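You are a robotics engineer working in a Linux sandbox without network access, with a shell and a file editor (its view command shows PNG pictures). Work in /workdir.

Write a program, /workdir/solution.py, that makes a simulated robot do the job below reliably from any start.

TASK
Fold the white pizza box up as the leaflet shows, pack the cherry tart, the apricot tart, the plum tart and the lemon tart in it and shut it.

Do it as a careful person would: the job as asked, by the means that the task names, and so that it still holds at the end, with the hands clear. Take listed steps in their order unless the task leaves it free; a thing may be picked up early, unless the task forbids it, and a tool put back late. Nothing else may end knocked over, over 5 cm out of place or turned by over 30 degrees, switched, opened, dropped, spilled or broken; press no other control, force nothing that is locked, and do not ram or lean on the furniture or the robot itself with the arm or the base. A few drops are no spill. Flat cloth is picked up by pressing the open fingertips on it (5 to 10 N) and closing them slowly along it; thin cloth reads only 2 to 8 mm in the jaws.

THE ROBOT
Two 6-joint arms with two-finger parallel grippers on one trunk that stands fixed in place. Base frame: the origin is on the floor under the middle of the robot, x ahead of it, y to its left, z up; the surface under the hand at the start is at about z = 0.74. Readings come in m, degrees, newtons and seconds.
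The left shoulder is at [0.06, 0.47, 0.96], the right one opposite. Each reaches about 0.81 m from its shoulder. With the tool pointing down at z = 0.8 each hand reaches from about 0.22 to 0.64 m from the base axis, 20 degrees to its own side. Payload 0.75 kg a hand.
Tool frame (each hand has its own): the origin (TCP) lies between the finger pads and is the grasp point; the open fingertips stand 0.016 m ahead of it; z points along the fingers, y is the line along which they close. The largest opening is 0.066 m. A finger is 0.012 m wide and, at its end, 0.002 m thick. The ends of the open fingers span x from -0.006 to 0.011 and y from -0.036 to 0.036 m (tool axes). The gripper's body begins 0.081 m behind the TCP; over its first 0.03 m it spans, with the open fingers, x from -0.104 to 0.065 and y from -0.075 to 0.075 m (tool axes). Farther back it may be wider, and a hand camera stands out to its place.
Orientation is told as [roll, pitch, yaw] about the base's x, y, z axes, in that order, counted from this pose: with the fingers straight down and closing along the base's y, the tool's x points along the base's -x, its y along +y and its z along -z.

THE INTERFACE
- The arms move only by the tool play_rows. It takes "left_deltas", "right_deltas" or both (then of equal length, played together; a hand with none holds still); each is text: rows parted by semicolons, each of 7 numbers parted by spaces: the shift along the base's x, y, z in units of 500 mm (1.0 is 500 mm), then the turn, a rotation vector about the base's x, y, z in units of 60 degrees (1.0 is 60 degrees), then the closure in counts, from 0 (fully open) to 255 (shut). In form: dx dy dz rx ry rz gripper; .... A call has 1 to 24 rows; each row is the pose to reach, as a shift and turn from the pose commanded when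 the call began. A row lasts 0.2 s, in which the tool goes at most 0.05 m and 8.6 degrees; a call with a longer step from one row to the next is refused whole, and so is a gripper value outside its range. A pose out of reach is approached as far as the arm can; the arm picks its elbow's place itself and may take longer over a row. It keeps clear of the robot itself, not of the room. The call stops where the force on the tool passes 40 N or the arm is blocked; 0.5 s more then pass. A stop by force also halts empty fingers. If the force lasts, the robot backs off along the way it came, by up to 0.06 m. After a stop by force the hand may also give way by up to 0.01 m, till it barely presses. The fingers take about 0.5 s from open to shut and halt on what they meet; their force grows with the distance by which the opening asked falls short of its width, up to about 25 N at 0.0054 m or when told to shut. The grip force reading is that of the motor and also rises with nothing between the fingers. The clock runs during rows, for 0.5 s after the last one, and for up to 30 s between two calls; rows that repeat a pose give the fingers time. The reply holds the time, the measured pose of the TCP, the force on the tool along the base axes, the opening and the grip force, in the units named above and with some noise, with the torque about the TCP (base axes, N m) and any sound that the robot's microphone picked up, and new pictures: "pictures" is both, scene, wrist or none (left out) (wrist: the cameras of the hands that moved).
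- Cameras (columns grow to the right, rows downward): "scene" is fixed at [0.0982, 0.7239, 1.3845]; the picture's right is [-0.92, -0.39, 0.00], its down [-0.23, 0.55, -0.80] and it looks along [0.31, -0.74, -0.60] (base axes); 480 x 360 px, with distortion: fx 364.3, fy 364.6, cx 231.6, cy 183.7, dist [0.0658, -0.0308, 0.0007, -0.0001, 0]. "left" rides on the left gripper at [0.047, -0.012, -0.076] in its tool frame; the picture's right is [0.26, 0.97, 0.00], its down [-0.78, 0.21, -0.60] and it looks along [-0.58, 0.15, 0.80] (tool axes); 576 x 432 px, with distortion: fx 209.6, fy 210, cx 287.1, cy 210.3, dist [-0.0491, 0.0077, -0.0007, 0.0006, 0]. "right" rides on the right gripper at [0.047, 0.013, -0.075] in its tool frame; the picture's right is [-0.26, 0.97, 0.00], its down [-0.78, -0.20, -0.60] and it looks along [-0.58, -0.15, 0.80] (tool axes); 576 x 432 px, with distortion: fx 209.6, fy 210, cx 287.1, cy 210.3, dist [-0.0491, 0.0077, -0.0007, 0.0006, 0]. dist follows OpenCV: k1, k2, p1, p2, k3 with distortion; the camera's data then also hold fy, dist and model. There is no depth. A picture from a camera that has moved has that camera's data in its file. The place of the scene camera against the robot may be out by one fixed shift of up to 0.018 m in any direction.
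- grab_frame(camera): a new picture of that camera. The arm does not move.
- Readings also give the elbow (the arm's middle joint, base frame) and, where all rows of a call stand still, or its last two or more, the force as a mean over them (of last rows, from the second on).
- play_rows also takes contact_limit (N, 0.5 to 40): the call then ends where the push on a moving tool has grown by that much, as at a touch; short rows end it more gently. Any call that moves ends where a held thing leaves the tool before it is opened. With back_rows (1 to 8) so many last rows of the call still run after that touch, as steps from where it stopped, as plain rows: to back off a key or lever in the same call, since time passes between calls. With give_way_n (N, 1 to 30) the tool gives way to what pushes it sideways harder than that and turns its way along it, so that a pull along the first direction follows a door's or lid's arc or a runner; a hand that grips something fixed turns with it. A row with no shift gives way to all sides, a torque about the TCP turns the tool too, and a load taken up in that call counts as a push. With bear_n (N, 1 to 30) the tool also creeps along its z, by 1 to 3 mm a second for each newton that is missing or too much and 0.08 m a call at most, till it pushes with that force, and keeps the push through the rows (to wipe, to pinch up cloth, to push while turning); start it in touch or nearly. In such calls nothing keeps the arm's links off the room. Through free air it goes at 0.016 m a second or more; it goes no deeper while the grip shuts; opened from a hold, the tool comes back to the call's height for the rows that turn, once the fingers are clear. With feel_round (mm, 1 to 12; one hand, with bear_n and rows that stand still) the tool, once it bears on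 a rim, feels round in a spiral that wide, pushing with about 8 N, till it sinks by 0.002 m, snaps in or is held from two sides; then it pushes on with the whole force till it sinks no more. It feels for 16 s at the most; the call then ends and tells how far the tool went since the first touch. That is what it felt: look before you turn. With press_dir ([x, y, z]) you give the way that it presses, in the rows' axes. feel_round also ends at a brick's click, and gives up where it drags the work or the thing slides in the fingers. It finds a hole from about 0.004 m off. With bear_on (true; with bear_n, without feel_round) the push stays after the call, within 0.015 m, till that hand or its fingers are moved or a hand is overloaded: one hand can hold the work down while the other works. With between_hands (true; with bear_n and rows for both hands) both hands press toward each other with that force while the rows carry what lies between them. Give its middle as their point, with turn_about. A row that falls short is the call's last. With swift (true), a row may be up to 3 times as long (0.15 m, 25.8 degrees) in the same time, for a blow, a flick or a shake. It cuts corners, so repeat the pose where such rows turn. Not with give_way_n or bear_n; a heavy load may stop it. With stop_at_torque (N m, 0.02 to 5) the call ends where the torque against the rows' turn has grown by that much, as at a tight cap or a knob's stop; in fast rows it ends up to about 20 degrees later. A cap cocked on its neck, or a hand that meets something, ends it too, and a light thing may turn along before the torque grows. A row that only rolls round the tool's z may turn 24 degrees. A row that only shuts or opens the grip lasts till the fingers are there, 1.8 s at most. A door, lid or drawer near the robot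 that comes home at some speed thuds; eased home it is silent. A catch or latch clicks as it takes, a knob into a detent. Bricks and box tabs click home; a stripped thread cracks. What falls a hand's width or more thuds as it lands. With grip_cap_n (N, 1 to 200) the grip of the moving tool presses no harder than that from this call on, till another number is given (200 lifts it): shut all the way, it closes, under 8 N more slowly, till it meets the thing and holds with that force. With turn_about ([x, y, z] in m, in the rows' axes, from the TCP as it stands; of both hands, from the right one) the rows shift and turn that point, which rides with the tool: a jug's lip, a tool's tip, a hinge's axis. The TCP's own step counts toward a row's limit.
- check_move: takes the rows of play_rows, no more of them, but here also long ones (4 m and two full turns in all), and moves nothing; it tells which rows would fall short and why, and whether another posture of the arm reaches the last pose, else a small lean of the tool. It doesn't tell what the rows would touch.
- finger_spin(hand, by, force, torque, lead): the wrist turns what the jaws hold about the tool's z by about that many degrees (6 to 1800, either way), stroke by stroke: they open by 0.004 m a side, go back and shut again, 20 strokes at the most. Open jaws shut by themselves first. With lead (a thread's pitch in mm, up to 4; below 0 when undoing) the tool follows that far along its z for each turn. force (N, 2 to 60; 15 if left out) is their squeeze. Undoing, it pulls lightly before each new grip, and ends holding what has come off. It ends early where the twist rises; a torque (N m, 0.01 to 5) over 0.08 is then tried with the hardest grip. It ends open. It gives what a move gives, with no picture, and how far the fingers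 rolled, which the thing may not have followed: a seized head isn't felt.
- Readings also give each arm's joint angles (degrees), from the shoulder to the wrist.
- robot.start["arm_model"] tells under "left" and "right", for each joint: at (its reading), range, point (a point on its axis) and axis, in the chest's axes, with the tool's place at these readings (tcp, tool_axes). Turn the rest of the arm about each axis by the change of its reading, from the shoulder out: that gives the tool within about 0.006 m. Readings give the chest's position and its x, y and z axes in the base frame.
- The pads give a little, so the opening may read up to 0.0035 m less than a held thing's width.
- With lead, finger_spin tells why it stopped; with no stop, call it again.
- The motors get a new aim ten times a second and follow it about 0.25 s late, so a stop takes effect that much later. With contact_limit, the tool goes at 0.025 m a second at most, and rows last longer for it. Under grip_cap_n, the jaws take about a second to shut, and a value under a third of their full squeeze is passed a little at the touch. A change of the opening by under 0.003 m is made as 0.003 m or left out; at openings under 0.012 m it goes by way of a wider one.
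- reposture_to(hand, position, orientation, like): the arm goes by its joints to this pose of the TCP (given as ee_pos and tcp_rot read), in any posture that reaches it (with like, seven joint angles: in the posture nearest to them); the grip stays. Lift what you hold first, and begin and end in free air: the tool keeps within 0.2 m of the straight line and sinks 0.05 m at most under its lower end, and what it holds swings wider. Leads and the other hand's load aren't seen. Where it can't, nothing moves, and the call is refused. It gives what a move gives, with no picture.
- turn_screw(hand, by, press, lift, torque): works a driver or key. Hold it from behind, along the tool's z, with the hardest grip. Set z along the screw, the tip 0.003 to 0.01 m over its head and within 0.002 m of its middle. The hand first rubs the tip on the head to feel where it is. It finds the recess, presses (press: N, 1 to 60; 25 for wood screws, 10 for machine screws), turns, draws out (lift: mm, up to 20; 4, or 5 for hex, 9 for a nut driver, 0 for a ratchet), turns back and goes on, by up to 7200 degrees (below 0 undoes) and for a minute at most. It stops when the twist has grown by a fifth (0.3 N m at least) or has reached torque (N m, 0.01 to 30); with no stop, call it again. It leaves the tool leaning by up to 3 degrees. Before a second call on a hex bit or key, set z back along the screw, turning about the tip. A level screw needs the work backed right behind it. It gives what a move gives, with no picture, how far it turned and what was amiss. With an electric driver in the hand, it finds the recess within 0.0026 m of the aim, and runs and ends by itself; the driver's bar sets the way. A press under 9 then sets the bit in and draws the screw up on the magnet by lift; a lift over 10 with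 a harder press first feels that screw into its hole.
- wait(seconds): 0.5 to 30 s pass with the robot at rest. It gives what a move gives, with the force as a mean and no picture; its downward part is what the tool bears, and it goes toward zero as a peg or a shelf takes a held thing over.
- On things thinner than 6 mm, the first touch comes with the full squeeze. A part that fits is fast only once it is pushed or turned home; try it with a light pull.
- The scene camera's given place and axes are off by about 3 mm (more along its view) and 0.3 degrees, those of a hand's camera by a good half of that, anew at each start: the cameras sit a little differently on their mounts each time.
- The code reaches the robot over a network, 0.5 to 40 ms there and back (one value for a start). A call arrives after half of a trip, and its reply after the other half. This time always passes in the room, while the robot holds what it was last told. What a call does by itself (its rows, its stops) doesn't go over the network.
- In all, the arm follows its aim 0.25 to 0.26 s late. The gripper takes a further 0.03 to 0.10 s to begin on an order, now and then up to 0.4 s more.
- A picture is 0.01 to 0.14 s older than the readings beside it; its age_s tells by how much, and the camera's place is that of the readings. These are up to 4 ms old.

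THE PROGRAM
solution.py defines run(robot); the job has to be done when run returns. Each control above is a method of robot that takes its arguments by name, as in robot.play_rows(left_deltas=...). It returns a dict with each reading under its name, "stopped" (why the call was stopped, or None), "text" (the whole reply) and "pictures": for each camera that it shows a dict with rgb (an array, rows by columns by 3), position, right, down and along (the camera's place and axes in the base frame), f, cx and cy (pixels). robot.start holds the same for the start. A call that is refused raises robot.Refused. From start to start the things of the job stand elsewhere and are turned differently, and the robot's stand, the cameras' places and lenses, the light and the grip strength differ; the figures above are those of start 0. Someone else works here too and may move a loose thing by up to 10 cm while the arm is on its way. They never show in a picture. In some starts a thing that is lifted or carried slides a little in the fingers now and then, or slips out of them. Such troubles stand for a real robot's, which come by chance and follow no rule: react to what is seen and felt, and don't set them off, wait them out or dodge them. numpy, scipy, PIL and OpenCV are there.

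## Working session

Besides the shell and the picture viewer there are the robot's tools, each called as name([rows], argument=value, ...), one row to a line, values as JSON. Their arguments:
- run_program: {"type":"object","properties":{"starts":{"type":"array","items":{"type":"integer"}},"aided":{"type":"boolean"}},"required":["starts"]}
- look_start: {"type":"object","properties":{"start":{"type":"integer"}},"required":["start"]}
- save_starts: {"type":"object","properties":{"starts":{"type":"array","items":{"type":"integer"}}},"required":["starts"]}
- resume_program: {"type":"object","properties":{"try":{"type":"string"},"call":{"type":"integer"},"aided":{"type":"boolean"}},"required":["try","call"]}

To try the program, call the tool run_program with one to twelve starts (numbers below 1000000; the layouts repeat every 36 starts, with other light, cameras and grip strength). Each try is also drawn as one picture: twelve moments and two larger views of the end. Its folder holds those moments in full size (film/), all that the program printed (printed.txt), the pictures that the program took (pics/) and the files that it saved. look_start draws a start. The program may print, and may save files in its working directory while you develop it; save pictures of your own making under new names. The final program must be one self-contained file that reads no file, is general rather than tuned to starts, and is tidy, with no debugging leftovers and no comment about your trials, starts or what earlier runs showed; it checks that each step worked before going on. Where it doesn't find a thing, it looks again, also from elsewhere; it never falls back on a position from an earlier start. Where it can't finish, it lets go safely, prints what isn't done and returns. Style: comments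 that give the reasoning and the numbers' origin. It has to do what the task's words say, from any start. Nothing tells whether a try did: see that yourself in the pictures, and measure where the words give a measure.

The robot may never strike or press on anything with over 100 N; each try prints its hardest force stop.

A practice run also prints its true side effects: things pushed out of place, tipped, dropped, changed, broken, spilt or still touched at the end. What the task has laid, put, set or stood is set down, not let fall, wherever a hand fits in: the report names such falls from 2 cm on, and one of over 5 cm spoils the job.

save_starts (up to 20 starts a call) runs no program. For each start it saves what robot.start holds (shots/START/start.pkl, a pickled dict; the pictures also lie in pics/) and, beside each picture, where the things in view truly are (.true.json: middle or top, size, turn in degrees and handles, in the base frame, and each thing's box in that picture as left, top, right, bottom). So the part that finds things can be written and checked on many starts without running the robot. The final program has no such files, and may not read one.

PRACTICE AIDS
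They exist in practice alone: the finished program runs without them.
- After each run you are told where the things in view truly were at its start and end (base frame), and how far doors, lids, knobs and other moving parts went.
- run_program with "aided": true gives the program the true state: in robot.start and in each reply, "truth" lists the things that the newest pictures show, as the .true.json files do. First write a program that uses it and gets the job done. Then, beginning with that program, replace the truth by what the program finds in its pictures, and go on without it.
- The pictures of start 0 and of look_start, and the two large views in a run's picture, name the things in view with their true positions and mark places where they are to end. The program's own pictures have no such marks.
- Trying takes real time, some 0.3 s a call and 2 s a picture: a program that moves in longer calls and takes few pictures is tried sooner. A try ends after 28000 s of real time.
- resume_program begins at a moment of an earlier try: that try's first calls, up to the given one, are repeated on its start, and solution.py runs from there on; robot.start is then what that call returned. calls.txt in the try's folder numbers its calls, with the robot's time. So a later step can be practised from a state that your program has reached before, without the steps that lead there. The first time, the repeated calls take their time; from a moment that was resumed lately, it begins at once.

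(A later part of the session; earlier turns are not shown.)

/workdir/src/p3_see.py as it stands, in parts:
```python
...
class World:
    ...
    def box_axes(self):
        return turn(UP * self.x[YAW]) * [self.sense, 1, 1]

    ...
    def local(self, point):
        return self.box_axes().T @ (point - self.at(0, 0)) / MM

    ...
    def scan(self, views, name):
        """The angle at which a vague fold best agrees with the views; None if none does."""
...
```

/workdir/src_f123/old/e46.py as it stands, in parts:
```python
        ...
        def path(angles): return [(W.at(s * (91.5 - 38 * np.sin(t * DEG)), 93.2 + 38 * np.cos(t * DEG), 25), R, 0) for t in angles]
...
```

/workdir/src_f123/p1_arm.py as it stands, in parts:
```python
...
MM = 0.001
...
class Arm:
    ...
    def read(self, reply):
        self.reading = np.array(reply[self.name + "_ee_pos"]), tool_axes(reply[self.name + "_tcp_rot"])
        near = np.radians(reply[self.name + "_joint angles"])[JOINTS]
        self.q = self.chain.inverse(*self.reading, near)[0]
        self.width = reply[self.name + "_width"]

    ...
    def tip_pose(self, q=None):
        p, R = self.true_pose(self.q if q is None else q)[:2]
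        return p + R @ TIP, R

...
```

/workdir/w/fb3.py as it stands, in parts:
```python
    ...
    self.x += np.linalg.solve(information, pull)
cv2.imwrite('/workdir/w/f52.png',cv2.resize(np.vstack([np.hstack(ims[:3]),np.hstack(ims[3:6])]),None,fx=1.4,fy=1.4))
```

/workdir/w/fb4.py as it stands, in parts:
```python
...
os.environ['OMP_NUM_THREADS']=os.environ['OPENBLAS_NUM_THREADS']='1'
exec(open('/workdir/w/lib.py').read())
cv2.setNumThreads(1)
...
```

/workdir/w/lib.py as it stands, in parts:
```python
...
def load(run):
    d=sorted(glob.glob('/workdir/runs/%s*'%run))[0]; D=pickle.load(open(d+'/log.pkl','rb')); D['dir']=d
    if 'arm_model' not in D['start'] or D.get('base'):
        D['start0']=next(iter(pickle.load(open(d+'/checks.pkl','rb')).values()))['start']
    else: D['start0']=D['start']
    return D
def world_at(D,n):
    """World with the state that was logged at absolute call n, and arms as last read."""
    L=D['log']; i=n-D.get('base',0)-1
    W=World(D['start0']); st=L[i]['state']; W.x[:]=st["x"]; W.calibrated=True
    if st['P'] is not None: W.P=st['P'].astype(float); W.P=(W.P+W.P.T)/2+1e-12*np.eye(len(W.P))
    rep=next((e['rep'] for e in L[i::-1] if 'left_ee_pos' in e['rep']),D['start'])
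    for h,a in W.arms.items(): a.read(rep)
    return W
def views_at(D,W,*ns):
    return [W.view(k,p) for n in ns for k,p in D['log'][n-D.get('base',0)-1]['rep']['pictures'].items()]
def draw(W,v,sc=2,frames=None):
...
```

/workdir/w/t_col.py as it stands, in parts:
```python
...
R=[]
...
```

```bash
cd /workdir && sed -n 1,190p src/p5_fold.py
```

```text
# ---------------------------------------------------------------------------------------------
# Working on one crease. A crease keeps about 0.63 of the farthest bend that it has had, less
# 10 degrees (measured), so a wall stands upright only after a bend to about 160 degrees.

def springback(farthest):
    return 0.63 * farthest - 10


class Crease:
    """A hand at work across a crease, with one finger inside it and one outside.

    Places are (inward of the crease, over the table); a positive tilt leans the hand over the box.
    """

    def __init__(self, hand, name, along=0.0):
        self.hand, self.world, self.name = hand, hand.world, name
        _, point, axis, outline = PANELS[name]
        self.out = np.cross(UP, axis)
        self.place = point / MM + np.abs(axis) * along
        self.length = np.median(np.sort((outline - point[:2]) @ self.out[:2])[-2:]) / MM
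        self.dip = 2.1                  # how far the outer fingertip reaches down a flat wall's edge
        self.press = 19                 # N on the inner fingertip; the joints' friction reads as up to 20 more
        self.shove = 4 if name == "inner" else 8    # N, see bite; less where the arm would read it as too much

    def outer(self, inward, z, tilt, width=0.0, ask=None, push=(0, 0)):
        """The pose with the outer fingertip at this place; push is (inward, down)."""
        world, out = self.world, self.world.towards(*self.out)
        across = out * cos(tilt) + UP * sin(tilt)
        usual = self.hand.pose(0, 0, 0, crosswise=abs(self.out[0]) > 0.5).axes[:, 1]
        tip = world.at(*self.place[:2], z + self.hand.level) - (out * inward + across * width / 2) * MM
        return Pose(tip, frame(out * sin(tilt) - UP * cos(tilt), across * np.sign(usual @ out)),
                    width if ask is None else ask, -out * push[0] - UP * push[1])

    def inner(self, inset, rise, tilt, width, ask=None, press=0.0, shove=0.0):
        """The pose with the inner fingertip inset from the crease and rise over the card."""
        return self.outer(inset - width * cos(tilt), CARD / MM + rise + width * sin(tilt), tilt, width, ask, (shove, press))

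    def on_wall(self, angle, r, tilt, ask, press=0.0):
        """The pose with the middle of the fingertips r up a wall that stands at this angle."""
        return self.outer(-r * cos(angle), CARD / MM / 2 + r * sin(angle), tilt, 0, ask, (0, press))

    def inner_tip(self):
        """Inset of the inner fingertip and its rise over the card, as read."""
        tip, axes = self.hand.here()[:2]
        across = axes[:, 1] * np.sign(axes[:, 1] @ self.world.towards(*self.out))
        local = self.world.local(tip - across * self.hand.width * MM / 2)
        return (self.place - local) @ self.out, local[2] - self.hand.level - CARD / MM

    def hover(self, angle):
        """Over the crease, with the open fingers either side of the wall's plan."""
        return self.inner(4, max(25, self.length * sin(angle) + 10), 0, min(self.length + 12, FULL_WIDTH))

    def overlook(self):
        return self.outer(85, 80, 0, 0, FULL_WIDTH)

    def measure(self):
        """The wall's angle. From one place two angles can look alike, so it is seen from two."""
        hand = self.hand
        if hand.height < 90:
            hand.move(self.hover(90), stride=15)
        hand.arrive(self.overlook())
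        earlier = hand.rig.views(hand.name)
        hand.arrive(self.hover(90))
        hand.rig.observe(hand.name, earlier=earlier)
        if self.world.doubt(self.name) > 6:
            raise Failed(f"the {self.name} can't be made out")
        return self.world.angle(self.name)

    def seat(self, angle, tilt, inset):
        """Set the inner fingertip by the crease and bring the outer finger up to the wall's edge."""
        hand, span = self.hand, self.length * cos(angle) + 3 * sin(angle) + inset
        wide, aim = self.length + 12, inset + 2
        hand.arrive(self.inner(aim, 12, tilt, span, wide), stride=15)
        hand.move(self.inner(aim, 0, tilt, span, wide, 6), stride=4, cap=FULL_GRIP)
        hand.level = np.clip(hand.level + self.inner_tip()[1], -6, 6)
        # pressed so lightly, the box slides until the edge and the crease just fit between the fingers
        hand.move(self.inner(aim, 0, tilt, span, span + 5, 6), *[self.inner(aim, 0, tilt, span, span, 6)] * 2, stride=6)
        return self.inner_tip()[0], span

    def bite(self, angle, farthest=52):
        """Pinch a low wall between its edge and its crease and tilt the hand, so that the outer
        finger takes the edge along by friction. Friction also has to keep the inner fingertip
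        from sliding under that grip; an inward shove hands part of this over to the table.
        Press and shove ease off with the tilt, to stay under the force stop."""
        hand, start, press = self.hand, -self.dip / self.length / DEG, self.press
        inset, span = self.seat(angle, start, -2)
        self.world.expect(self.name, angle + 24, 14)
        hand.move(self.inner(inset, 0, start, span, span, press), stride=6)
        hand.move(*[self.inner(inset, 0, start, span, 0, press)] * 2, cap=11)
        inset, reached = self.inner_tip()[0], 0
        slid = 0.6 * span < hand.width < span - 4
        # A new crease resists most at about 20 degrees, with 0.24 N m. A wall that slopes
        # already needs less friction, and may rise between the jaws and let them close.
        caps, shove, least = ((13, 16, 16, 16), self.shove, span - 8) if angle < 12 else ((12, 12, 13, 13), 4, 8)
        for tilt, cap, ease in zip((9, 18, 28, farthest), caps, (0, 0, 1, 4)):
            if hand.width > least:
                hand.move(self.inner(inset, 0, tilt, hand.width, 0, press - ease, shove - ease), stride=6, cap=cap)
                reached = tilt if hand.width > least else reached
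        if reached < 25:
            self.shove = min(self.shove + 3, 11)
        # Too deep, the outer fingertip stands on the table and the inner one, unloaded, slides;
        # too shallow, the outer one misses the edge.
        if reached < 18 and angle < 4:
            self.dip = np.clip(self.dip + (-0.6 if slid else 0.4), 0.7, 3)
        if hand.width < (least if reached < 25 else min(least, span / 2)):
            return hand.withdraw()
        width, inset, wide = hand.width, self.inner_tip()[0], self.length + 10
        tilt = min(springback(angle + farthest), 35)
        hand.move(*[self.inner(inset, 0, farthest, width + 2, width + 4, 12)] * 2, self.inner(inset, 0, tilt + 5, width + 4, press=9),
                  self.inner(inset + 1, 2, tilt, width + 4), *[self.inner(inset + 3, 3, tilt, wide)] * 2, stride=8)
        hand.move(self.inner(inset + 3, 6, 0, wide), self.hover(40), stride=12)

    def stand_up(self, angle, tilt):
        """Shut the jaws on a wall that slopes enough to rise between them, then tilt it farther."""
        hand = self.hand
        inset, span = self.seat(angle, 0, 2)
        self.world.expect(self.name, (angle + springback(86 + tilt)) / 2 + 5, 15)
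        hand.move(self.inner(inset, 0, 0, span, span, self.press), stride=6, cap=20)
        hand.move(*[self.inner(inset - 2, 0, 0, width, width - 3, self.press - 3) for width in np.linspace(span, 3, 10)],
                  *[self.inner(inset - 2, 0, 0, 2, 0, self.press - 3)] * 2, stride=6)
        self.check_grip()
        inset, back = self.inner_tip()[0], springback(86 + tilt) - 77
        hand.move(self.inner(inset + 1, 0, tilt, 2, 0, 12), stride=10, cap=FULL_GRIP)
        hand.move(self.inner(inset, 0, back, 2, 0, 5), self.inner(inset + 4, 3, back, 14, 24),
                  self.on_wall(back + 83, self.length + 12, back, 24), stride=10)

    def overbend(self, angle):
        """Take the wall half way up, where the gripper's body clears the box at a tilt of 56."""
        hand, r = self.hand, self.length / 2 + 1
        tilt = min(angle - 77, 0)
        hand.move(self.on_wall(angle + 4, self.length + 12, tilt, 24), self.on_wall(angle + 4, r, tilt, 24), stride=10, cap=FULL_GRIP)
        self.world.expect(self.name, 75, 13)
        hand.move(*[self.on_wall(angle + 6, r, tilt, 0)] * 3)
        self.check_grip()
        hand.move(*[self.on_wall(85 + t, r, t, 0, 8) for t in (0, 8, 16, 24, 32, 40, 48, 52, 56, 56)], stride=10)
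        hand.move(*[self.on_wall(85 + t, r, t, 0, 8) for t in (45, 30, 15, 0)], self.on_wall(78, r, -7, 0), stride=12)
        hand.move(*[self.on_wall(78, r, -7, 24)] * 2, self.on_wall(82, self.length + 12, -7, 24), stride=15)

    def fold_over(self):
        """Pin the card with the inner fingertip, just beyond the wall's reach, and shut the outer
        finger on the wall until it lies almost flat. So nothing pushes the box along."""
        hand = self.hand

        def at(width, press):
            # at these tilts the wall's edge rolls on the outer finger without sliding, until the
            # fingertip takes over, 28 mm up the wall; at the least width the wall lies at 163 degrees
            tilt = np.interp(width, (17.6, 25.4, 35, 48, 63), (27.4, 38.4, 39.8, 34.4, 25))
            return self.inner(self.length + 2, 0, tilt, width, press=press)

        hand.arrive(at(FULL_WIDTH, 0).raised(45), at(FULL_WIDTH, 0).raised(25), stride=20)
        hand.move(at(FULL_WIDTH, 0).raised(10), stride=10, cap=FULL_GRIP)
        self.world.expect(self.name, 85, 13)
        hand.move(at(FULL_WIDTH, 6), at(FULL_WIDTH, self.press - 3), stride=4)
        hand.move(*[at(width, self.press - 3) for width in (*np.linspace(63, 17.6, 16), 17.6, 17.6)], stride=6)
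        hand.move(at(25, 9), at(33, 7), at(42, 5), at(52, 4), at(FULL_WIDTH, 2), at(FULL_WIDTH, 0).raised(4), stride=8)
        hand.move(at(FULL_WIDTH, 0).raised(35), stride=15)

    def check_grip(self):
        if not 1.2 < self.hand.width < 5:
            raise Failed(f"the {self.name} is not between the fingers")

    def set_to(self, rest):
        """Bend the wall in stages, each chosen by the angle seen, until it rests at this angle."""
        hand = self.hand
        hand.fly(self.overlook().raised(30))
        # A press near the table's edge would tip the box, and the robot's shelf is in the way there.
        # After a setback the box has just been placed as well as can be.
        overbent, start, nearest = False, self.world.at(0, 0), max(hand.rig.edge + 0.012, 0.3)
        if hand.rig.setbacks:
            nearest = min(nearest, self.world.at(*self.place[:2])[0] - 5 * MM)
        for _ in range(12):
            angle = self.measure()
            if angle >= rest:
                return hand.rise(100)
            if np.linalg.norm(self.world.at(0, 0) - start) > 22 * MM or self.world.at(*self.place[:2])[0] < nearest:
                raise Failed("the box has slid from its station")
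            try:
                if angle < 30:
                    self.bite(max(angle, 0), 52 if rest > 20 else 41)
                elif angle < 58:
                    self.stand_up(angle, 48 if rest > 50 else 10)
                elif rest < 80 or angle < (68 if overbent else 74):
                    self.overbend(angle)
                    overbent = True
                else:
                    self.fold_over()
            except Failed as trouble:
                print(f"While bending the {self.name}: {trouble}.")
```

```bash
cd /workdir && cat > w/calls.py <<'E'
exec(open('/workdir/w/lib.py').read())
D=load(sys.argv[1]); a,b,h=int(sys.argv[2]),int(sys.argv[3]),sys.argv[4]
np.set_printoptions(precision=1)
for n in range(a,b+1):
    e=D['log'][n-D.get('base',0)-1]; r=e['rep']
    if e['name']=='grab_frame':
        T={t['name']:t for t in r.get('truth',[])}; bx=T.get('white pizza box')
        print(n,'pic',list(r['pictures']),np.array(bx['centre'])/MM if bx else '',bx['yaw'] if bx else ''); continue
    if e['name']=='play_rows' and h+'_deltas' not in e['args']: continue
    W=world_at(D,n); p,R=W.arms[h].tip_pose()
    print(n,e['tag'],'rows',len(e['args'].get(h+'_deltas','').split(';')),'cap',e['args'].get('grip_cap_n'),'tip',W.local(p),'z',np.round(W.box_axes().T@R[:,2],2),'w%.1f f%.1f'%(r[h+'_width']/MM,r[h+'_finger_force']),'F',np.array(r[h+'_wrist_force']),(r['stopped'] or '')[11:60])
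E
python3 w/calls.py 129_start49 197 236 right; python3 - <<'E'
exec(open('/workdir/w/lib.py').read())
D=load('129_start49'); ims=[]
for n in range(205,239):
    for k,p in (D['log'][n-1]['rep'].get('pictures') or {}).items():
        im=cv2.resize(p['rgb'][:,:,::-1].copy(),(432,324)); cv2.putText(im,f'{n} {k}',(3,14),0,0.5,(0,255,255),1); ims.append(im)
ims=ims[1:7]
cv2.imwrite('/workdir/w/f52.png',np.vstack([np.hstack(ims[:3]),np.hstack(ims[3:6])]))
E
```

```text
197 bite/seat rows 5 cap None tip [-115.4  -70.    12.5] z [ 0. -0. -1.] w60.0 f0.1 F [ 2.9  4.3 -2.2] 
198 bite/seat rows 5 cap 200 tip [-115.3  -71.4    2.2] z [ 0. -0. -1.] w59.7 f0.0 F [-3.5 -4.8 10.1] 
199 bite/seat rows 5 cap None tip [-115.1  -70.6    2.5] z [ 0. -0. -1.] w46.7 f0.6 F [1.8 1.3 2.8] 
200 set_to/bite rows 5 cap None tip [-115.1  -71.     1.7] z [ 0. -0. -1.] w46.7 f0.6 F [-2.  -2.8 16. ] 
201 set_to/bite rows 4 cap 11 tip [-114.8  -70.9    1.7] z [ 0.1 -0.  -1. ] w46.0 f9.1 F [ 3.   3.1 16.6] 
202 set_to/bite rows 5 cap 13 tip [-113.9  -70.7    6.6] z [-0.1 -0.  -1. ] w45.6 f12.3 F [-12.8  -1.2  18.1] 
203 set_to/bite rows 5 cap 16 tip [-112.4  -70.5   10.4] z [-0.3 -0.  -0.9] w45.2 f16.2 F [-14.7  -4.8  20.7] 
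204 set_to/bite rows 5 cap 16 tip [-110.   -70.2   13.9] z [-0.5 -0.  -0.9] w44.8 f13.9 F [-12.9  -4.4  20.7] 
205 set_to/bite rows 8 cap 16 tip [-102.8  -69.7   21.8] z [-0.8  0.  -0.6] w44.1 f15.1 F [-15.6  -6.5  17.9] 
206 set_to/bite rows 13 cap None tip [-112.1  -70.3   17.9] z [-0.4 -0.  -0.9] w58.1 f0.2 F [ 5.   4.8 -0.7] 
207 set_to/bite rows 10 cap None tip [-118.2  -71.1   43.4] z [-0. -0. -1.] w58.1 f0.0 F [ 2.   1.1 -1.1] 
208 set_to/measure rows 4 cap None tip [-119.1  -70.7   60.3] z [-0. -0. -1.] w58.1 f0.0 F [ 2.6  3.5 -0.7] 
209 set_to/measure rows 6 cap None tip [ -7.7 -72.5  81.7] z [-0. -0. -1.] w66.1 f0.0 F [-9.1 -7.6 -2.6] 
210 pic ['right'] [ 412. -105.  741.] -5.0
211 set_to/measure rows 6 cap None tip [-117.2  -69.6   63. ] z [ 0.  0. -1.] w61.2 f0.1 F [-0.2 -0.8 -1.2] 
212 pic ['right'] [ 412. -105.  741.] -5.0
213 bite/seat rows 6 cap None tip [-113.4  -70.9   12.4] z [ 0. -0. -1.] w61.2 f0.0 F [-0.4 -1.2 -1.9] 
214 bite/seat rows 5 cap 200 tip [-113.3  -72.1    2.5] z [ 0. -0. -1.] w60.8 f0.1 F [-3.  -4.9 11.4] 
215 bite/seat rows 5 cap None tip [-112.1  -70.     2.7] z [ 0. -0. -1.] w42.2 f0.7 F [-2.1 -3.7  3.7] 
216 set_to/bite rows 5 cap None tip [-112.   -70.1    2.3] z [ 0. -0. -1.] w42.6 f0.9 F [-1.5 -3.  15.7] 
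217 set_to/bite rows 4 cap 11 tip [-109.4  -70.6    2.3] z [ 0.1 -0.  -1. ] w31.9 f8.3 F [ 1.8 -1.4 13. ] 
218 set_to/bite rows 5 cap 12 tip [-107.5  -70.3    5.3] z [-0.1 -0.  -1. ] w28.9 f9.1 F [-2.8 -1.1 17.2] 
219 set_to/bite rows 5 cap 12 tip [-105.4  -70.1    7.2] z [-0.3 -0.  -0.9] w26.2 f9.0 F [-9.9 -5.  17.8] 
220 set_to/bite rows 5 cap 13 tip [-97.6 -70.4   6.3] z [-0.5  0.  -0.9] w11.0 f3.9 F [ 5.3  4.1 12.5] 
221 set_to/bite rows 8 cap 13 tip [-94.1 -70.6   4.4] z [-0.8 -0.  -0.6] w2.7 f11.6 F [-16.9 -10.8  15.5] 
222 bite/withdraw rows 10 cap 200 tip [-95.3 -71.7  29.2] z [-0.8 -0.  -0.6] w66.1 f0.0 F [ 1.   1.4 -2.1] 
223 bite/withdraw rows 6 cap None tip [-60.4 -73.   57.6] z [-0.8 -0.  -0.6] w66.1 f0.0 F [ 2.3  1.1 -1.8] 
224 withdraw/rise rows 4 cap None tip [-61.5 -75.1 105.2] z [-0.8 -0.  -0.6] w66.1 f0.0 F [11.5  6.4 -2.9] 
225 set_to/measure rows 11 cap None tip [ -7.  -72.   79.2] z [-0. -0. -1.] w66.1 f0.1 F [-4.7 -4.7 -3.8] 
226 pic ['right'] [ 485. -112.  893.] -5.0
227 set_to/measure rows 6 cap None tip [-117.7  -69.4   59.7] z [-0.  0. -1.] w60.0 f0.2 F [ 3.4  4.9 -2.8] 
228 pic ['right'] [367. -99. 878.] -6.0
230 let_go/withdraw rows 8 cap 200 tip [-119.3  -70.4   62.8] z [-0. -0. -1.] w63.8 f0.1 F [-4.1 -5.  -4.7] 
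231 let_go/withdraw rows 6 cap None tip [-118.8  -69.7  108.1] z [-0. -0. -1.] w63.8 f0.1 F [-0.3 -1.1 -3.1] 
232 fly/reposture rows 1 cap None tip [ -16.4 -207.4  206.6] z [ 0.2  0.1 -1. ] w63.8 f0.2 F [13.3  7.8  1.6] 
233 find_box_again/look_down rows 3 cap None tip [ -16.  -207.8  206.2] z [ 0.2  0.1 -1. ] w63.8 f0.3 F [4.5 2.2 0.7] 
234 fly/reposture rows 1 cap None tip [ -16.2 -207.9  206.1] z [ 0.2  0.1 -1. ] w63.8 f0.0 F [4.3 2.9 1.4] 
236 pic ['scene'] [ 453. -355. 1041.] -95.0
```

View /workdir/w/f52.png

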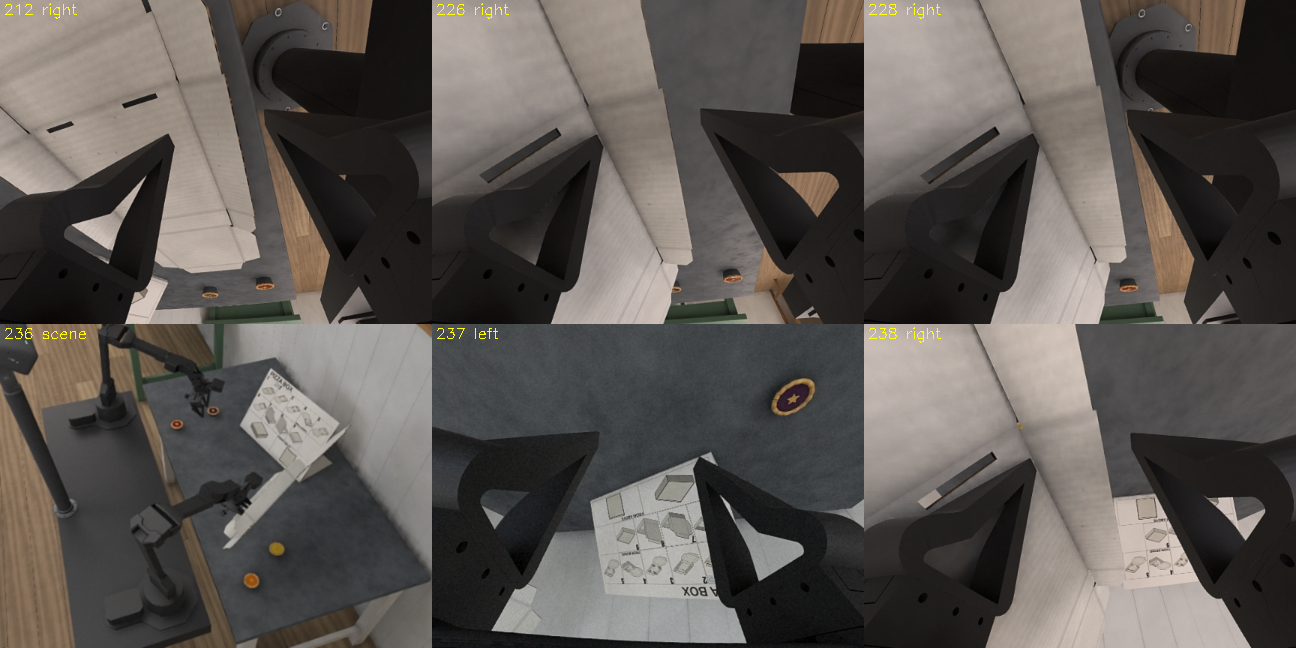

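```bash
cd /workdir && cat > w/scan.py <<'E'
import glob,pickle,os,sys
import numpy as np
# light copies of the logs, without pictures
os.makedirs('/workdir/w/lite',exist_ok=True)
def lite(pat):
    out={}
    for f in sorted(glob.glob('/workdir/runs/%s*/log.pkl'%pat)):
        n=f.split('/')[-2]; g='/workdir/w/lite/'+n+'.pkl'
        if not os.path.exists(g):
            D=pickle.load(open(f,'rb')); L=[]
            for e in D['log']:
                r={k:v for k,v in e['rep'].items() if k not in('pictures','text')}
                st=e.get('state'); L.append(dict(name=e['name'],args=e['args'],rep=r,tag=e['tag'],state=st and {k:v for k,v in st.items() if k!='P'}))
            pickle.dump(dict(log=L,base=D.get('base',0),start={k:v for k,v in D['start'].items() if k!='pictures'}),open(g,'wb'))
        out[n]=pickle.load(open(g,'rb'))
    return out
def hand_of(e): return 'left' if 'left_deltas' in e['args'] else 'right'
E
python3 - <<'E'
exec(open('/workdir/w/scan.py').read())
A=lite('1[0-2]'); print(len(A))
nb=0
for n,D in A.items():
    L=D['log']
    for i,e in enumerate(L):
        if e['tag']=='bite/seat' and L[i-1]['tag']!='bite/seat': nb+=1
        if e['tag']=='bite/withdraw' and L[i-1]['tag']!='bite/withdraw':
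            h=hand_of(e); j=i-1; ws=[]
            while L[j]['tag']=='set_to/bite': ws.append(round(L[j]['rep'][h+'_width']*1000)); j-=1
            print(n,i+1+D['base'],h[0],ws[::-1],end=' | ')
print(nb,'bites')
E
```

```text
76
101_start7 374 r [39, 38, 38, 37, 0] | 102_start5 96 r [46, 46, 46, 45, 0, 0] | 102_start5 183 r [46, 46, 46, 46, 16, 0] | 102_start5 211 r [42, 38, 32] | 102_start5 223 r [43, 30] | 102_start5 433 l [39, 39, 38, 5] | 102_start5 448 l [38, 38, 37, 37, 0] | 103_start10 159 r [46, 45, 45, 45, 0] | 104_start1 82 r [46, 46, 46, 45, 0, 0] | 104_start1 201 r [46, 0] | 104_start25 116 r [45, 41, 23] | 104_start25 130 r [48, 48, 45, 16] | 104_start25 144 r [46, 46, 46, 15] | 104_start25 160 r [46, 45, 45, 45, 0, 0] | 104_start25 269 r [46, 46, 46, 0] | 104_start25 297 r [46, 46, 46, 46, 0, 0] | 104_start25 392 r [43, 38, 32] | 104_start25 404 r [42, 32] | 104_start25 419 r [43, 42, 39, 38, 34] | 105_start1 84 r [46, 46, 46, 45, 0, 0] | 105_start1 168 r [46, 43, 23] | 106_start11 458 l [38, 36, 14] | 106_start17 119 r [47, 46, 46, 11] | 106_start17 132 r [46, 45, 21] | 106_start17 145 r [46, 43, 6] | 106_start17 158 r [46, 41, 14] | 106_start17 172 r [46, 46, 45, 3] | 106_start17 185 r [46, 38, 14] | 106_start17 199 r [46, 45, 45, 8] | 106_start17 299 r [48, 48, 47, 0] | 106_start17 312 r [46, 45, 18] | 106_start17 325 r [45, 41, 19] | 106_start17 339 r [46, 45, 45, 2] | 106_start17 352 r [46, 43, 11] | 106_start17 365 r [46, 42, 10] | 106_start17 378 r [46, 41, 19] | 106_start17 391 r [46, 45, 38] | 106_start17 404 r [46, 40, 18] | 106_start17 418 r [46, 45, 45, 0] | 106_start17 431 r [46, 40, 10] | 106_start17 445 r [46, 45, 45, 1] | 106_start17 482 r [48, 48, 48, 0] | 106_start17 495 r [46, 43, 16] | 106_start17 508 r [45, 41, 17] | 106_start17 522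 r [46, 45, 44, 2] | 106_start17 535 r [46, 43, 0] | 106_start17 548 r [46, 43, 11] | 106_start17 561 r [46, 42, 15] | 106_start17 575 r [46, 46, 46, 10] | 106_start17 641 r [46, 46, 46, 10] | 106_start17 655 r [46, 45, 45, 0] | 106_start17 668 r [46, 41, 18] | 106_start17 681 r [46, 45, 27] | 106_start17 693 r [46, 38] | 106_start17 707 r [48, 48, 46, 10] | 106_start25 92 r [46, 45, 45, 45, 0, 0] | 106_start25 176 r [46, 45, 18] | 106_start25 192 r [46, 46, 46, 46, 16, 0] | 106_start25 384 l [39, 39, 38, 12] | 106_start25 468 l [38, 38, 38, 37, 0] | 107_start17 158 r [] | 107_start17 216 r [] | 107_start17 239 r [] | 108_start17 123 r [] | 108_start17 142 r [] | 108_start17 167 r [] | 108_start17 192 r [] | 108_start17 218 l [] | 108_start17 241 l [] | 108_start17 260 l [] | 110_start0 101 r [48, 48, 47, 47, 7] | 110_start0 130 r [44, 38, 20] | 110_start15 120 r [46, 46, 46, 45, 0, 0] | 110_start15 148 r [43, 33] | 110_start15 160 r [42, 31] | 110_start15 172 r [42, 33] | 110_start15 184 r [42, 32] | 110_start15 196 r [42, 30] | 110_start15 208 r [42, 31] | 110_start15 221 r [41, 36, 31] | 110_start15 233 r [42, 32] | 110_start15 245 r [42, 32] | 110_start15 257 r [41, 31] | 110_start15 312 r [46, 46, 46, 45, 23, 0] | 110_start15 340 r [43, 34] | 110_start15 352 r [42, 30] | 110_start15 364 r [42, 31] | 110_start15 376 r [43, 29] | 110_start15 428 r [42, 31] | 110_start15 440 r [42, 34] | 110_start15 663 l [39, 38, 38, 38, 0] | 110_start15 837 l [36, 35, 34, 32, 30, 13] | 110_start17 110 r [47, 47, 46, 45, 0, 0] | 110_start17 138 r [43, 32] | 110_start17 150 r [43, 32] | 110_start17 163 r [43, 36, 25] | 110_start17 221 r [48, 46, 46, 46, 44, 0, 0] | 110_start17 249 r [42, 26] | 110_start17 261 r [42, 22] | 110_start17 273 r [43, 22] | 110_start17 285 r [41, 32] | 110_start17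 297 r [42, 23] | 110_start17 309 r [42, 29] | 110_start17 321 r [41, 24] | 110_start17 333 r [41, 27] | 110_start17 373 r [42, 32] | 110_start17 385 r [42, 27] | 110_start17 397 r [41, 30] | 110_start17 409 r [42, 29] | 110_start17 421 r [42, 31] | 110_start17 433 r [42, 27] | 110_start17 445 r [43, 29] | 110_start17 457 r [42, 26] | 110_start17 469 r [43, 24] | 110_start17 481 r [41, 32] | 110_start17 493 r [42, 29] | 110_start17 505 r [41, 29] | 110_start17 528 r [42, 30] | 110_start17 540 r [43, 22] | 110_start17 552 r [41, 28] | 110_start17 564 r [41, 27] | 110_start17 576 r [43, 23] | 110_start17 588 r [42, 29] | 110_start17 600 r [41, 27] | 110_start17 612 r [41, 27] | 110_start17 624 r [43, 20] | 110_start17 636 r [42, 20] | 110_start17 701 r [42, 27] | 110_start17 713 r [43, 22] | 110_start17 725 r [41, 30] | 110_start17 737 r [42, 24] | 110_start17 749 r [41, 31] | 110_start17 761 r [42, 24] | 110_start17 774 r [41, 35, 28] | 110_start17 786 r [41, 28] | 110_start17 798 r [42, 29] | 110_start17 810 r [42, 29] | 110_start17 822 r [41, 25] | 110_start17 834 r [41, 31] | 110_start17 939 r [42, 33] | 110_start17 951 r [41, 31] | 110_start17 963 r [42, 32] | 110_start17 975 r [41, 29] | 110_start17 987 r [41, 30] | 110_start17 999 r [41, 22] | 110_start17 1011 r [41, 29] | 110_start17 1023 r [42, 27] | 110_start17 1035 r [41, 31] | 110_start17 1047 r [41, 30] | 110_start17 1059 r [41, 31] | 110_start17 1071 r [42, 28] | 110_start23 82 r [48, 48, 46, 46, 45, 0, 0] | 110_start23 155 r [46, 42, 9] | 110_start23 169 r [46, 45, 45, 0] | 110_start23 185 r [46, 46, 46, 46, 0, 0] | 110_start23 442 l [40, 40, 39, 39, 36, 0] | 110_start29 93 r [46, 44, 11] | 110_start3 104 r [46, 45, 45, 45, 45, 0] | 110_start3 372 l [38, 38, 38, 38, 37, 0, 0] | 110_start4 72 r [46, 46, 45, 45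, 0] | 111_start12 349 l [39, 38, 38, 38, 37, 0] | 111_start17 126 r [48, 48, 12] | 111_start17 215 r [46, 45, 45, 45, 45, 9] | 111_start17 412 l [39, 39, 38, 38, 0] | 111_start17 442 l [36, 35, 25, 7] | 111_start26 382 l [38, 37, 37, 36, 0] | 111_start35 83 r [49, 49, 48, 4] | 111_start35 96 r [46, 44, 10] | 111_start35 139 r [48, 48, 48, 0] | 111_start35 423 l [40, 39, 39, 0] | 111_start35 440 l [39, 38, 38, 37, 37, 0, 0] | 111_start35 564 l [39, 39, 39, 0] | 111_start35 578 l [40, 40, 39, 0] | 111_start35 592 l [38, 37, 37, 0] | 111_start35 606 l [38, 37, 35, 0] | 111_start35 620 l [37, 36, 36, 0] | 111_start9 118 r [48, 47, 46, 0] | 111_start9 412 l [38, 36, 36, 0] | 111_start9 428 l [38, 38, 37, 37, 37, 0] | 117_start19 93 r [46, 46, 46, 46, 0, 0] | 117_start19 123 r [43, 35, 23, 4] | 117_start19 371 l [40, 39, 39, 38, 0] | 117_start19 401 l [34, 26, 13, 3] | 117_start19 557 l [36, 34, 33, 31, 30, 8] | 117_start21 81 r [47, 47, 46, 45, 45, 22, 0] | 117_start24 84 r [46, 46, 45, 11] | 117_start24 173 r [46, 46, 46, 46, 0, 0] | 117_start24 383 l [38, 37, 37, 0] | 117_start24 399 l [40, 40, 39, 39, 37, 0] | 117_start24 470 l [36, 25, 14, 3] | 117_start24 524 l [40, 40, 40, 37, 2] | 117_start24 554 l [36, 36, 18, 3] | 117_start28 67 r [47, 47, 46, 45, 0, 0] | 117_start28 154 r [46, 45, 45, 15] | 117_start28 382 l [38, 38, 37, 37, 37, 0] | 117_start30 111 r [46, 46, 46, 45, 0, 0] | 117_start30 384 l [38, 38, 37, 37, 0] | 117_start31 335 l [38, 37, 37, 36, 0] | 117_start32 371 l [40, 39, 39, 38, 37, 0] | 117_start33 130 r [46, 45, 17] | 117_start33 387 l [38, 38, 38, 37, 37, 16, 0] | 117_start34 84 r [46, 46, 22] | 117_start34 97 r [46, 44, 22] | 117_start34 110 r [46, 43, 18] | 121_start19 109 r [46, 46, 46, 46, 1, 0] | 121_start19 139 r [44, 34, 23, 3] | 121_start19 196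 r [46, 46, 45, 45, 0, 0] | 121_start19 405 l [38, 38, 37, 0, 0] | 121_start19 419 l [38, 38, 37, 1] | 121_start19 433 l [37, 37, 37, 0] | 121_start19 447 l [37, 36, 36, 0] | 121_start19 461 l [38, 36, 35, 0] | 121_start19 475 l [38, 37, 37, 0] | 121_start19 489 l [38, 37, 37, 0] | 121_start19 502 l [38, 35, 7] | 121_start19 515 l [38, 34, 0] | 121_start19 529 l [39, 37, 35, 0] | 121_start19 575 l [40, 40, 40, 39, 37, 0] | 121_start19 604 l [35, 25, 6] | 121_start19 759 l [37, 33, 31, 31, 30, 7] | 121_start30 129 r [45, 45, 45, 45, 45, 0] | 121_start30 159 r [43, 28, 14, 3] | 121_start30 412 l [41, 41, 40, 40, 0] | 121_start30 442 l [35, 29, 17, 3] | 122_start21 339 l [38, 38, 38, 37, 37, 0] | 122_start30 101 r [46, 46, 45, 45, 0, 0] | 122_start31 89 r [46, 46, 45, 45, 45, 0, 0] | 122_start31 159 r [46, 44, 16] | 122_start33 350 l [38, 38, 37, 37, 37, 0] | 129_start1024 164 r [46, 45, 45, 45, 12] | 129_start1024 374 l [39, 39, 38, 38, 37, 0] | 129_start49 115 r [47, 46, 46, 45, 18, 0] | 129_start49 190 r [46, 46, 46, 46, 0, 0] | 129_start49 222 r [43, 32, 29, 26, 11, 3] | 129_start51 80 r [46, 44, 44, 17] | 129_start51 95 r [46, 44, 43, 43, 0] | 129_start51 184 r [47, 47, 46, 46, 0, 0] | 129_start51 386 l [39, 39, 39, 38, 37, 0] | 129_start51 416 l [35, 26, 19, 3] | 129_start51 539 l [37, 31, 0] | 129_start51 555 l [39, 39, 38, 38, 37, 11] | 129_start57 72 r [46, 46, 45, 44, 44, 9] | 129_start59 242 r [47, 47, 46, 46, 8, 0] | 129_start59 331 r [46, 46, 45, 45, 13, 0] | 129_start59 361 r [44, 40, 26, 5] | 129_start59 556 l [38, 38, 38, 0, 0] | 129_start59 571 l [39, 39, 38, 38, 0] | 129_start59 655 l [38, 36, 11] | 129_start59 669 l [42, 42, 41, 0] | 129_start59 683 l [38, 36, 36, 5] | 129_start59 740 l [40, 40, 40, 37, 0] | 129_start60 94 r [46, 46, 46, 45, 0, 0] | 129_start60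 400 l [38, 36, 36, 36, 0] | 129_start60 431 l [35, 32, 27, 14, 2] | 129_start62 184 r [46, 45, 45, 45, 19] | 129_start62 396 l [38, 38, 38, 37, 0, 0] | 129_start62 566 l [38, 37, 37, 0] | 129_start63 71 r [46, 45, 45, 1] | 129_start63 87 r [46, 45, 45, 45, 45, 0] | 129_start63 145 r [48, 48, 47, 0] | 129_start63 161 r [46, 46, 46, 46, 0, 0] | 129_start63 394 l [37, 37, 37, 0] | 129_start63 409 l [38, 38, 38, 37, 0] | 129_start63 494 l [38, 37, 37, 0] | 129_start63 595 l [36, 36, 18, 3] | 860 bites
```

```bash
cd /workdir && python3 - <<'E'
exec(open('/workdir/w/scan.py').read())
A=lite('129'); np.set_printoptions(precision=0,suppress=True,linewidth=200)
for n,D in A.items():
    L=D['log']
    for i,e in enumerate(L):
        if 'force on the tool' in str(e['rep'].get('stopped')):
            h=hand_of(e); j=i
            while L[j-1]['tag']==e['tag']: j-=1
            print(n[4:],i+1,e['tag'][7:],h[0],'k',i-j,'q',np.array(e['rep'][h+'_joint angles'])[[1,3,4,5]],'|F|',np.array([np.linalg.norm(L[k]['rep'][h+'_wrist_force']) for k in range(j,i+1)]),'Fprev',np.array(L[i-1]['rep'][h+'_wrist_force']),'F',np.array(e['rep'][h+'_wrist_force']))
E
```

```text
start1024 482 bite l k 2 q [ 26. 117.   7.  43.] |F| [20. 20.  4.] Fprev [ 0.  1. 20.] F [ 2. -2. -2.]
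start49 144 bite r k 3 q [ 42.  88. -16.  37.] |F| [16. 21. 19.  6.] Fprev [ 0.  0. 18.] F [4. 3. 4.]
start51 568 bite l k 3 q [ 37.  97. -16.  56.] |F| [21. 20. 23. 11.] Fprev [-8.  8. 20.] F [ 8. -6.  5.]
start57 368 stand_up l k 1 q [48. 74.  1. 58.] |F| [18.  5.] Fprev [ 8. -3. 16.] F [ 0. -2.  4.]
start57 422 bite l k 3 q [ 29. 113.  14.  50.] |F| [20. 19. 27. 11.] Fprev [-15.   6.  21.] F [ 9. -7. -3.]
start57 436 bite l k 2 q [ 27. 115.   7.  42.] |F| [21. 22. 11.] Fprev [-1.  2. 22.] F [ 8. -7. -4.]
start57 507 bite l k 2 q [ 26. 118.   4.  38.] |F| [25. 23. 10.] Fprev [-7.  6. 21.] F [ 5. -5.  6.]
start57 558 fold_over l k 4 q [49. 80. 20. 86.] |F| [10. 12. 19. 23. 16.] Fprev [-14.   8.  16.] F [13. -7.  4.]
start57 603 bite l k 3 q [ 34. 103. -13.  51.] |F| [24. 20. 25. 13.] Fprev [-12.  13.  18.] F [10. -6.  5.]
start59 176 drag l k 1 q [38. 95.  1. 32.] |F| [7. 4.] Fprev [-6.  4. -1.] F [ 0. -0.  4.]
start59 372 stand_up r k 1 q [ 31. 109.   0.  43.] |F| [20.  3.] Fprev [-0.  1. 20.] F [-1. -1.  2.]
start59 752 bite l k 2 q [ 26. 117.   3.  38.] |F| [26. 25. 10.] Fprev [-8.  6. 23.] F [ 8. -7.  2.]
start60 184 bite r k 4 q [ 36. 100.  21.  62.] |F| [19. 16. 21. 23. 10.] Fprev [-7. -4. 22.] F [6. 4. 6.]
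start60 198 bite r k 2 q [ 31. 109.   9.  45.] |F| [24. 21.  9.] Fprev [-6. -3. 20.] F [5. 6. 5.]
start61 499 fold_over l k 4 q [52. 73. 18. 92.] |F| [ 8.  5. 16. 20. 15.] Fprev [-2.  2. 20.] F [-8.  6. 11.]
start62 495 bite l k 2 q [ 27. 116.   9.  42.] |F| [20. 19.  7.] Fprev [-1. -1. 19.] F [ 5. -4.  2.]
start65 445 bite l k 3 q [ 29. 113.  14.  50.] |F| [20. 19. 26.  8.] Fprev [-16.  10.  18.] F [ 4. -3.  6.]
```

```bash
cd /workdir && sed -n 190,200p src/p5_fold.py; sed -n '/STEP 1 /,/STEP 2 /p' runs/129_start59/out.txt | cut -c1-170 | awk 'NR<=40' | grep -v "q0.[0-5]" | head -30; sed -n '/# Slowly, since card/,/def raise_side/p' src/p6_job.py
```

```text
                print(f"While bending the {self.name}: {trouble}.")
                if "force" in str(trouble):
                    self.press, self.shove = max(self.press - 1.5, 13), max(self.shove - 3, 0)
                hand.withdraw()
                hand.fly(self.overlook().raised(30))
        raise Failed(f"the {self.name} does not stay up")


def swing_ear(hand, end, s, start, farthest, rest):
    """Swing an ear in with the shut fingers, half way up it, until it rests at this angle."""
    world, name = hand.world, named(end + " ear", s)
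== STEP 1 placing the blank call 13 t19 real 72 level 0.0 0.0 edge 0.000
25 STOPPED ['centre', 'clear_space'] stopped in row 7 (left hand): the held thing left the tool; the commanded pose is now the measured one
While placing the blank: stopped in row 7 (left hand): the held thing left the tool; the commanded pose is now the measured one.
While letting go: the cherry tart is not in the fingers.
39   <module>/find_box_again slr q1.00 box 381 -105 20.6 err 3.3 -0.1 -0.4 play 0.08
39   <module>/find_box_again slr q1.00 box 382 -105 20.6 err 3.7 -0.5 -0.4 play 0.08
88   drag/observe lr q0.99 box 382 -105 20.7 err 3.7 0.4 -0.3 play 0.09
While placing the blank: the box is not where it was.
107   <module>/find_box_again slr q1.00 box 387 -108 14.6 err 2.9 0.5 0.6 play 0.09
112   drag/observe lr q1.00 box 387 -108 14.5 err 2.8 1.2 0.5 play 0.10
While placing the blank: the box is not where it was.
130   <module>/find_box_again slr q1.00 box 391 -111 11.5 err 2.7 0.0 0.5 play 0.08
135   drag/observe lr q1.00 box 390 -110 11.4 err 2.5 0.9 0.4 play 0.14
143   drag/observe slr q0.99 box 394 -112 8.5 err 3.2 0.5 0.5 play 0.13
148   drag/observe lr q0.99 box 394 -112 8.4 err 3.1 1.4 0.4 play 0.14
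156   drag/observe slr q1.00 box 399 -114 5.2 err 3.0 0.6 0.2 play 0.16
161   drag/observe lr q1.00 box 399 -114 5.2 err 2.7 1.1 0.2 play 0.14
169   drag/observe slr q1.00 box 405 -117 -0.1 err 3.9 0.8 -0.1 play 0.14
174   drag/observe lr q1.00 box 405 -117 -0.2 err 3.7 1.2 -0.2 play 0.12
176 STOPPED ['centre', 'drag'] stopped in row 5 (right hand): the force on the tool passed its limit at 44 N (the readings are from after the
While placing the blank: stopped in row 5 (right hand): the force on the tool passed its limit at 44 N (the readings are from after the stop); the commanded pose is now t
        # Slowly, since card slips less so. The fingertips turn with the box, as they would
        # otherwise hold it from turning.
        middle, change, paths = world.at(0, 0), self.off_station(), {}
        ts = np.linspace(0, 1, 4 + int(self.way_to_go() / 2.5))
        for hand in poses:
            pose = hand.here()
            tips = [middle + t * np.r_[change[:2], 0] + turn(UP * change[2] * t) @ (pose.tip - middle) for t in ts]
            paths[hand] = [Pose(b, pose.axes @ turn(-UP * change[2] * t), 0, press * (TABLE_FRICTION * unit(b - a) - UP))
                           for a, b, t in zip(tips, tips[1:], ts[1:])]
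        self.move(paths, 10)
        self.move({hand: [hand.here(), hand.here().raised(100)] for hand in poses}, 20)
        world.place(*self.stations()[0], 12, 3)
        self.observe("scene", *HANDS)

    def centre(self, slack=5):
        """Bring the box within slack (mm) of its station, or twice that if it is slow to follow.
        A firm press trips the force stop now and then, so it is kept for smooth fingertips."""
        press = max(9 - self.setbacks, 6)
        for allowed in np.linspace(slack, 2 * slack, 8):
            if (np.abs(self.off_station()) < (allowed * MM, (allowed + 6) * MM, (allowed / 4 + 2) * DEG)).all():
                return
            self.clear_space()
            way = self.way_to_go()
            self.drag(press)
            if self.way_to_go() > way / 2:
                press = min(press + 4, 16)
        raise Failed("the box does not slide to its station")

    # ---- folding

    def raise_side(self, s):
```

```bash
cd /workdir && python3 - <<'E'
exec(open('/workdir/w/lib.py').read())
D=load('129_start59'); np.set_printoptions(precision=0); ims=[]
for n in range(20,40):
    e=D['log'][n-1]; r=e['rep']
    if e['name']=='grab_frame':
        T={t['name']:t for t in r.get('truth',[])}; c=T.get('cherry tart'); print(n,'pic',list(r['pictures']),c and (np.array(c['centre'])/MM,c['yaw']))
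        for k,p in r['pictures'].items():
            if k!='right': ims.append(cv2.resize(p['rgb'][:,:,::-1].copy(),(400,300)))
    elif n<28:
        W=world_at(D,n); print(n,e['tag'],len(e['args'].get('left_deltas','').split(';')),W.arms['left'].tip_pose()[0]/MM,'t',r['time'],'w%.1f f%.1f'%(r['left_width']/MM,r['left_finger_force']),r.get('heard'))
cv2.imwrite('/workdir/w/f52.png',np.hstack(ims[:4]))
E
cat w/slide.py | head -30; python3 w/slide.py 129 | tail -15
```

```text
20 clear_space/pick 4 [241. 310. 782.] t 27.0 w66.0 f0.1 None
21 pic ['left'] (array([233., 311., 751.]), 131.0)
22 clear_space/pick 7 [231. 311. 747.] t 29.1 w66.0 f0.1 None
23 clear_space/pick 8 [231. 310. 747.] t 32.0 w50.4 f2.0 None
24 clear_space/pick 5 [232. 310. 776.] t 33.5 w50.4 f1.8 None
25 centre/clear_space 10 [323. 388. 776.] t 36.1 w29.6 f0.1 None
26 let_go/put_back 6 [326. 387. 777.] t 37.8 w0.0 f0.1 None
27 let_go/withdraw 8 [327. 386. 781.] t 40.0 w0.0 f0.2 None
37 pic ['scene'] (array([283., 357., 751.]), 115.0)
38 pic ['left'] (array([283., 357., 751.]), 115.0)
39 pic ['right'] (array([283., 357., 751.]), 115.0)
exec(open('/workdir/w/lib.py').read())
import os
for d in sorted(sum((glob.glob('/workdir/runs/%s_*'%r) for r in sys.argv[1:]),[])):
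    if not os.path.exists(d+'/log.pkl'): continue
    D=load(os.path.basename(d)); out=[]; z0=None; L=D['log']
    for i,e in enumerate(L):
        if e['name']=='play_rows' and e['tag'].endswith('pick') and e['args'].get('grip_cap_n')==3:
            h='left' if 'left_deltas' in e['args'] else 'right'
            a=world_at(D,D['base']+i+1).arms[h]; z0=(a.tip_pose()[0][2]-TABLE)/MM; w0=a.width/MM; t0=e['rep']['time']
        if z0 is not None and e['name']=='grab_frame' and h in e['rep']['pictures']:
            a=world_at(D,D['base']+i+1).arms[h]
            if 0.038<a.width<0.056:
                tip,R=a.tip_pose()
                for t in e['rep'].get('truth') or []:
                    if 'tart' in t['name'] and t['centre'][2]>0.77:
                        out.append('%s z0=%.0f s=%.1f w%.0f>%.0f'%(t['name'][:2],z0,(t['centre'][2]-tip[2])/MM-(11-z0),w0,a.width/MM))
            z0=None
    if out: print(os.path.basename(d)[:3],os.path.basename(d)[9:],' | '.join(out))
129 1024 ch z0=9 s=1.1 w49>49 | ap z0=8 s=0.7 w47>47 | pl z0=9 s=0.7 w45>46 | le z0=8 s=1.6 w49>49
129 51 ch z0=7 s=1.2 w46>46 | ap z0=9 s=1.3 w48>48 | pl z0=5 s=2.0 w43>44 | le z0=7 s=1.3 w47>47
129 52 ch z0=6 s=0.4 w51>51 | ap z0=8 s=-1.4 w48>48 | pl z0=8 s=-2.7 w49>49 | le z0=10 s=1.4 w48>48
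129 57 ch z0=8 s=0.1 w47>47 | ap z0=9 s=1.6 w47>47 | pl z0=9 s=1.0 w46>47 | le z0=7 s=2.9 w47>47
129 59 ch z0=8 s=-3.5 w51>51 | ap z0=9 s=1.3 w50>50 | pl z0=7 s=1.0 w49>49 | le z0=8 s=-2.5 w48>48
129 60 ch z0=8 s=1.3 w46>47 | ap z0=7 s=2.0 w46>46 | pl z0=9 s=1.9 w47>47 | le z0=11 s=0.3 w49>49
129 61 ch z0=8 s=0.8 w44>45 | ap z0=8 s=1.6 w48>48 | pl z0=7 s=2.0 w46>46 | le z0=8 s=0.6 w48>48
129 62 ch z0=8 s=0.0 w51>51 | ap z0=7 s=2.6 w50>50 | pl z0=7 s=0.7 w52>51 | le z0=9 s=2.0 w50>50
129 63 ch z0=7 s=1.6 w50>50 | ap z0=9 s=0.8 w51>51 | pl z0=6 s=0.8 w51>51 | le z0=9 s=1.7 w51>51
129 64 ch z0=6 s=0.8 w49>49 | ap z0=9 s=1.2 w50>50 | pl z0=6 s=0.3 w49>49 | le z0=9 s=0.2 w49>49
129 65 ch z0=6 s=1.4 w51>50 | ap z0=11 s=1.7 w50>50 | pl z0=8 s=-2.9 w51>50 | le z0=9 s=2.1 w51>51
```

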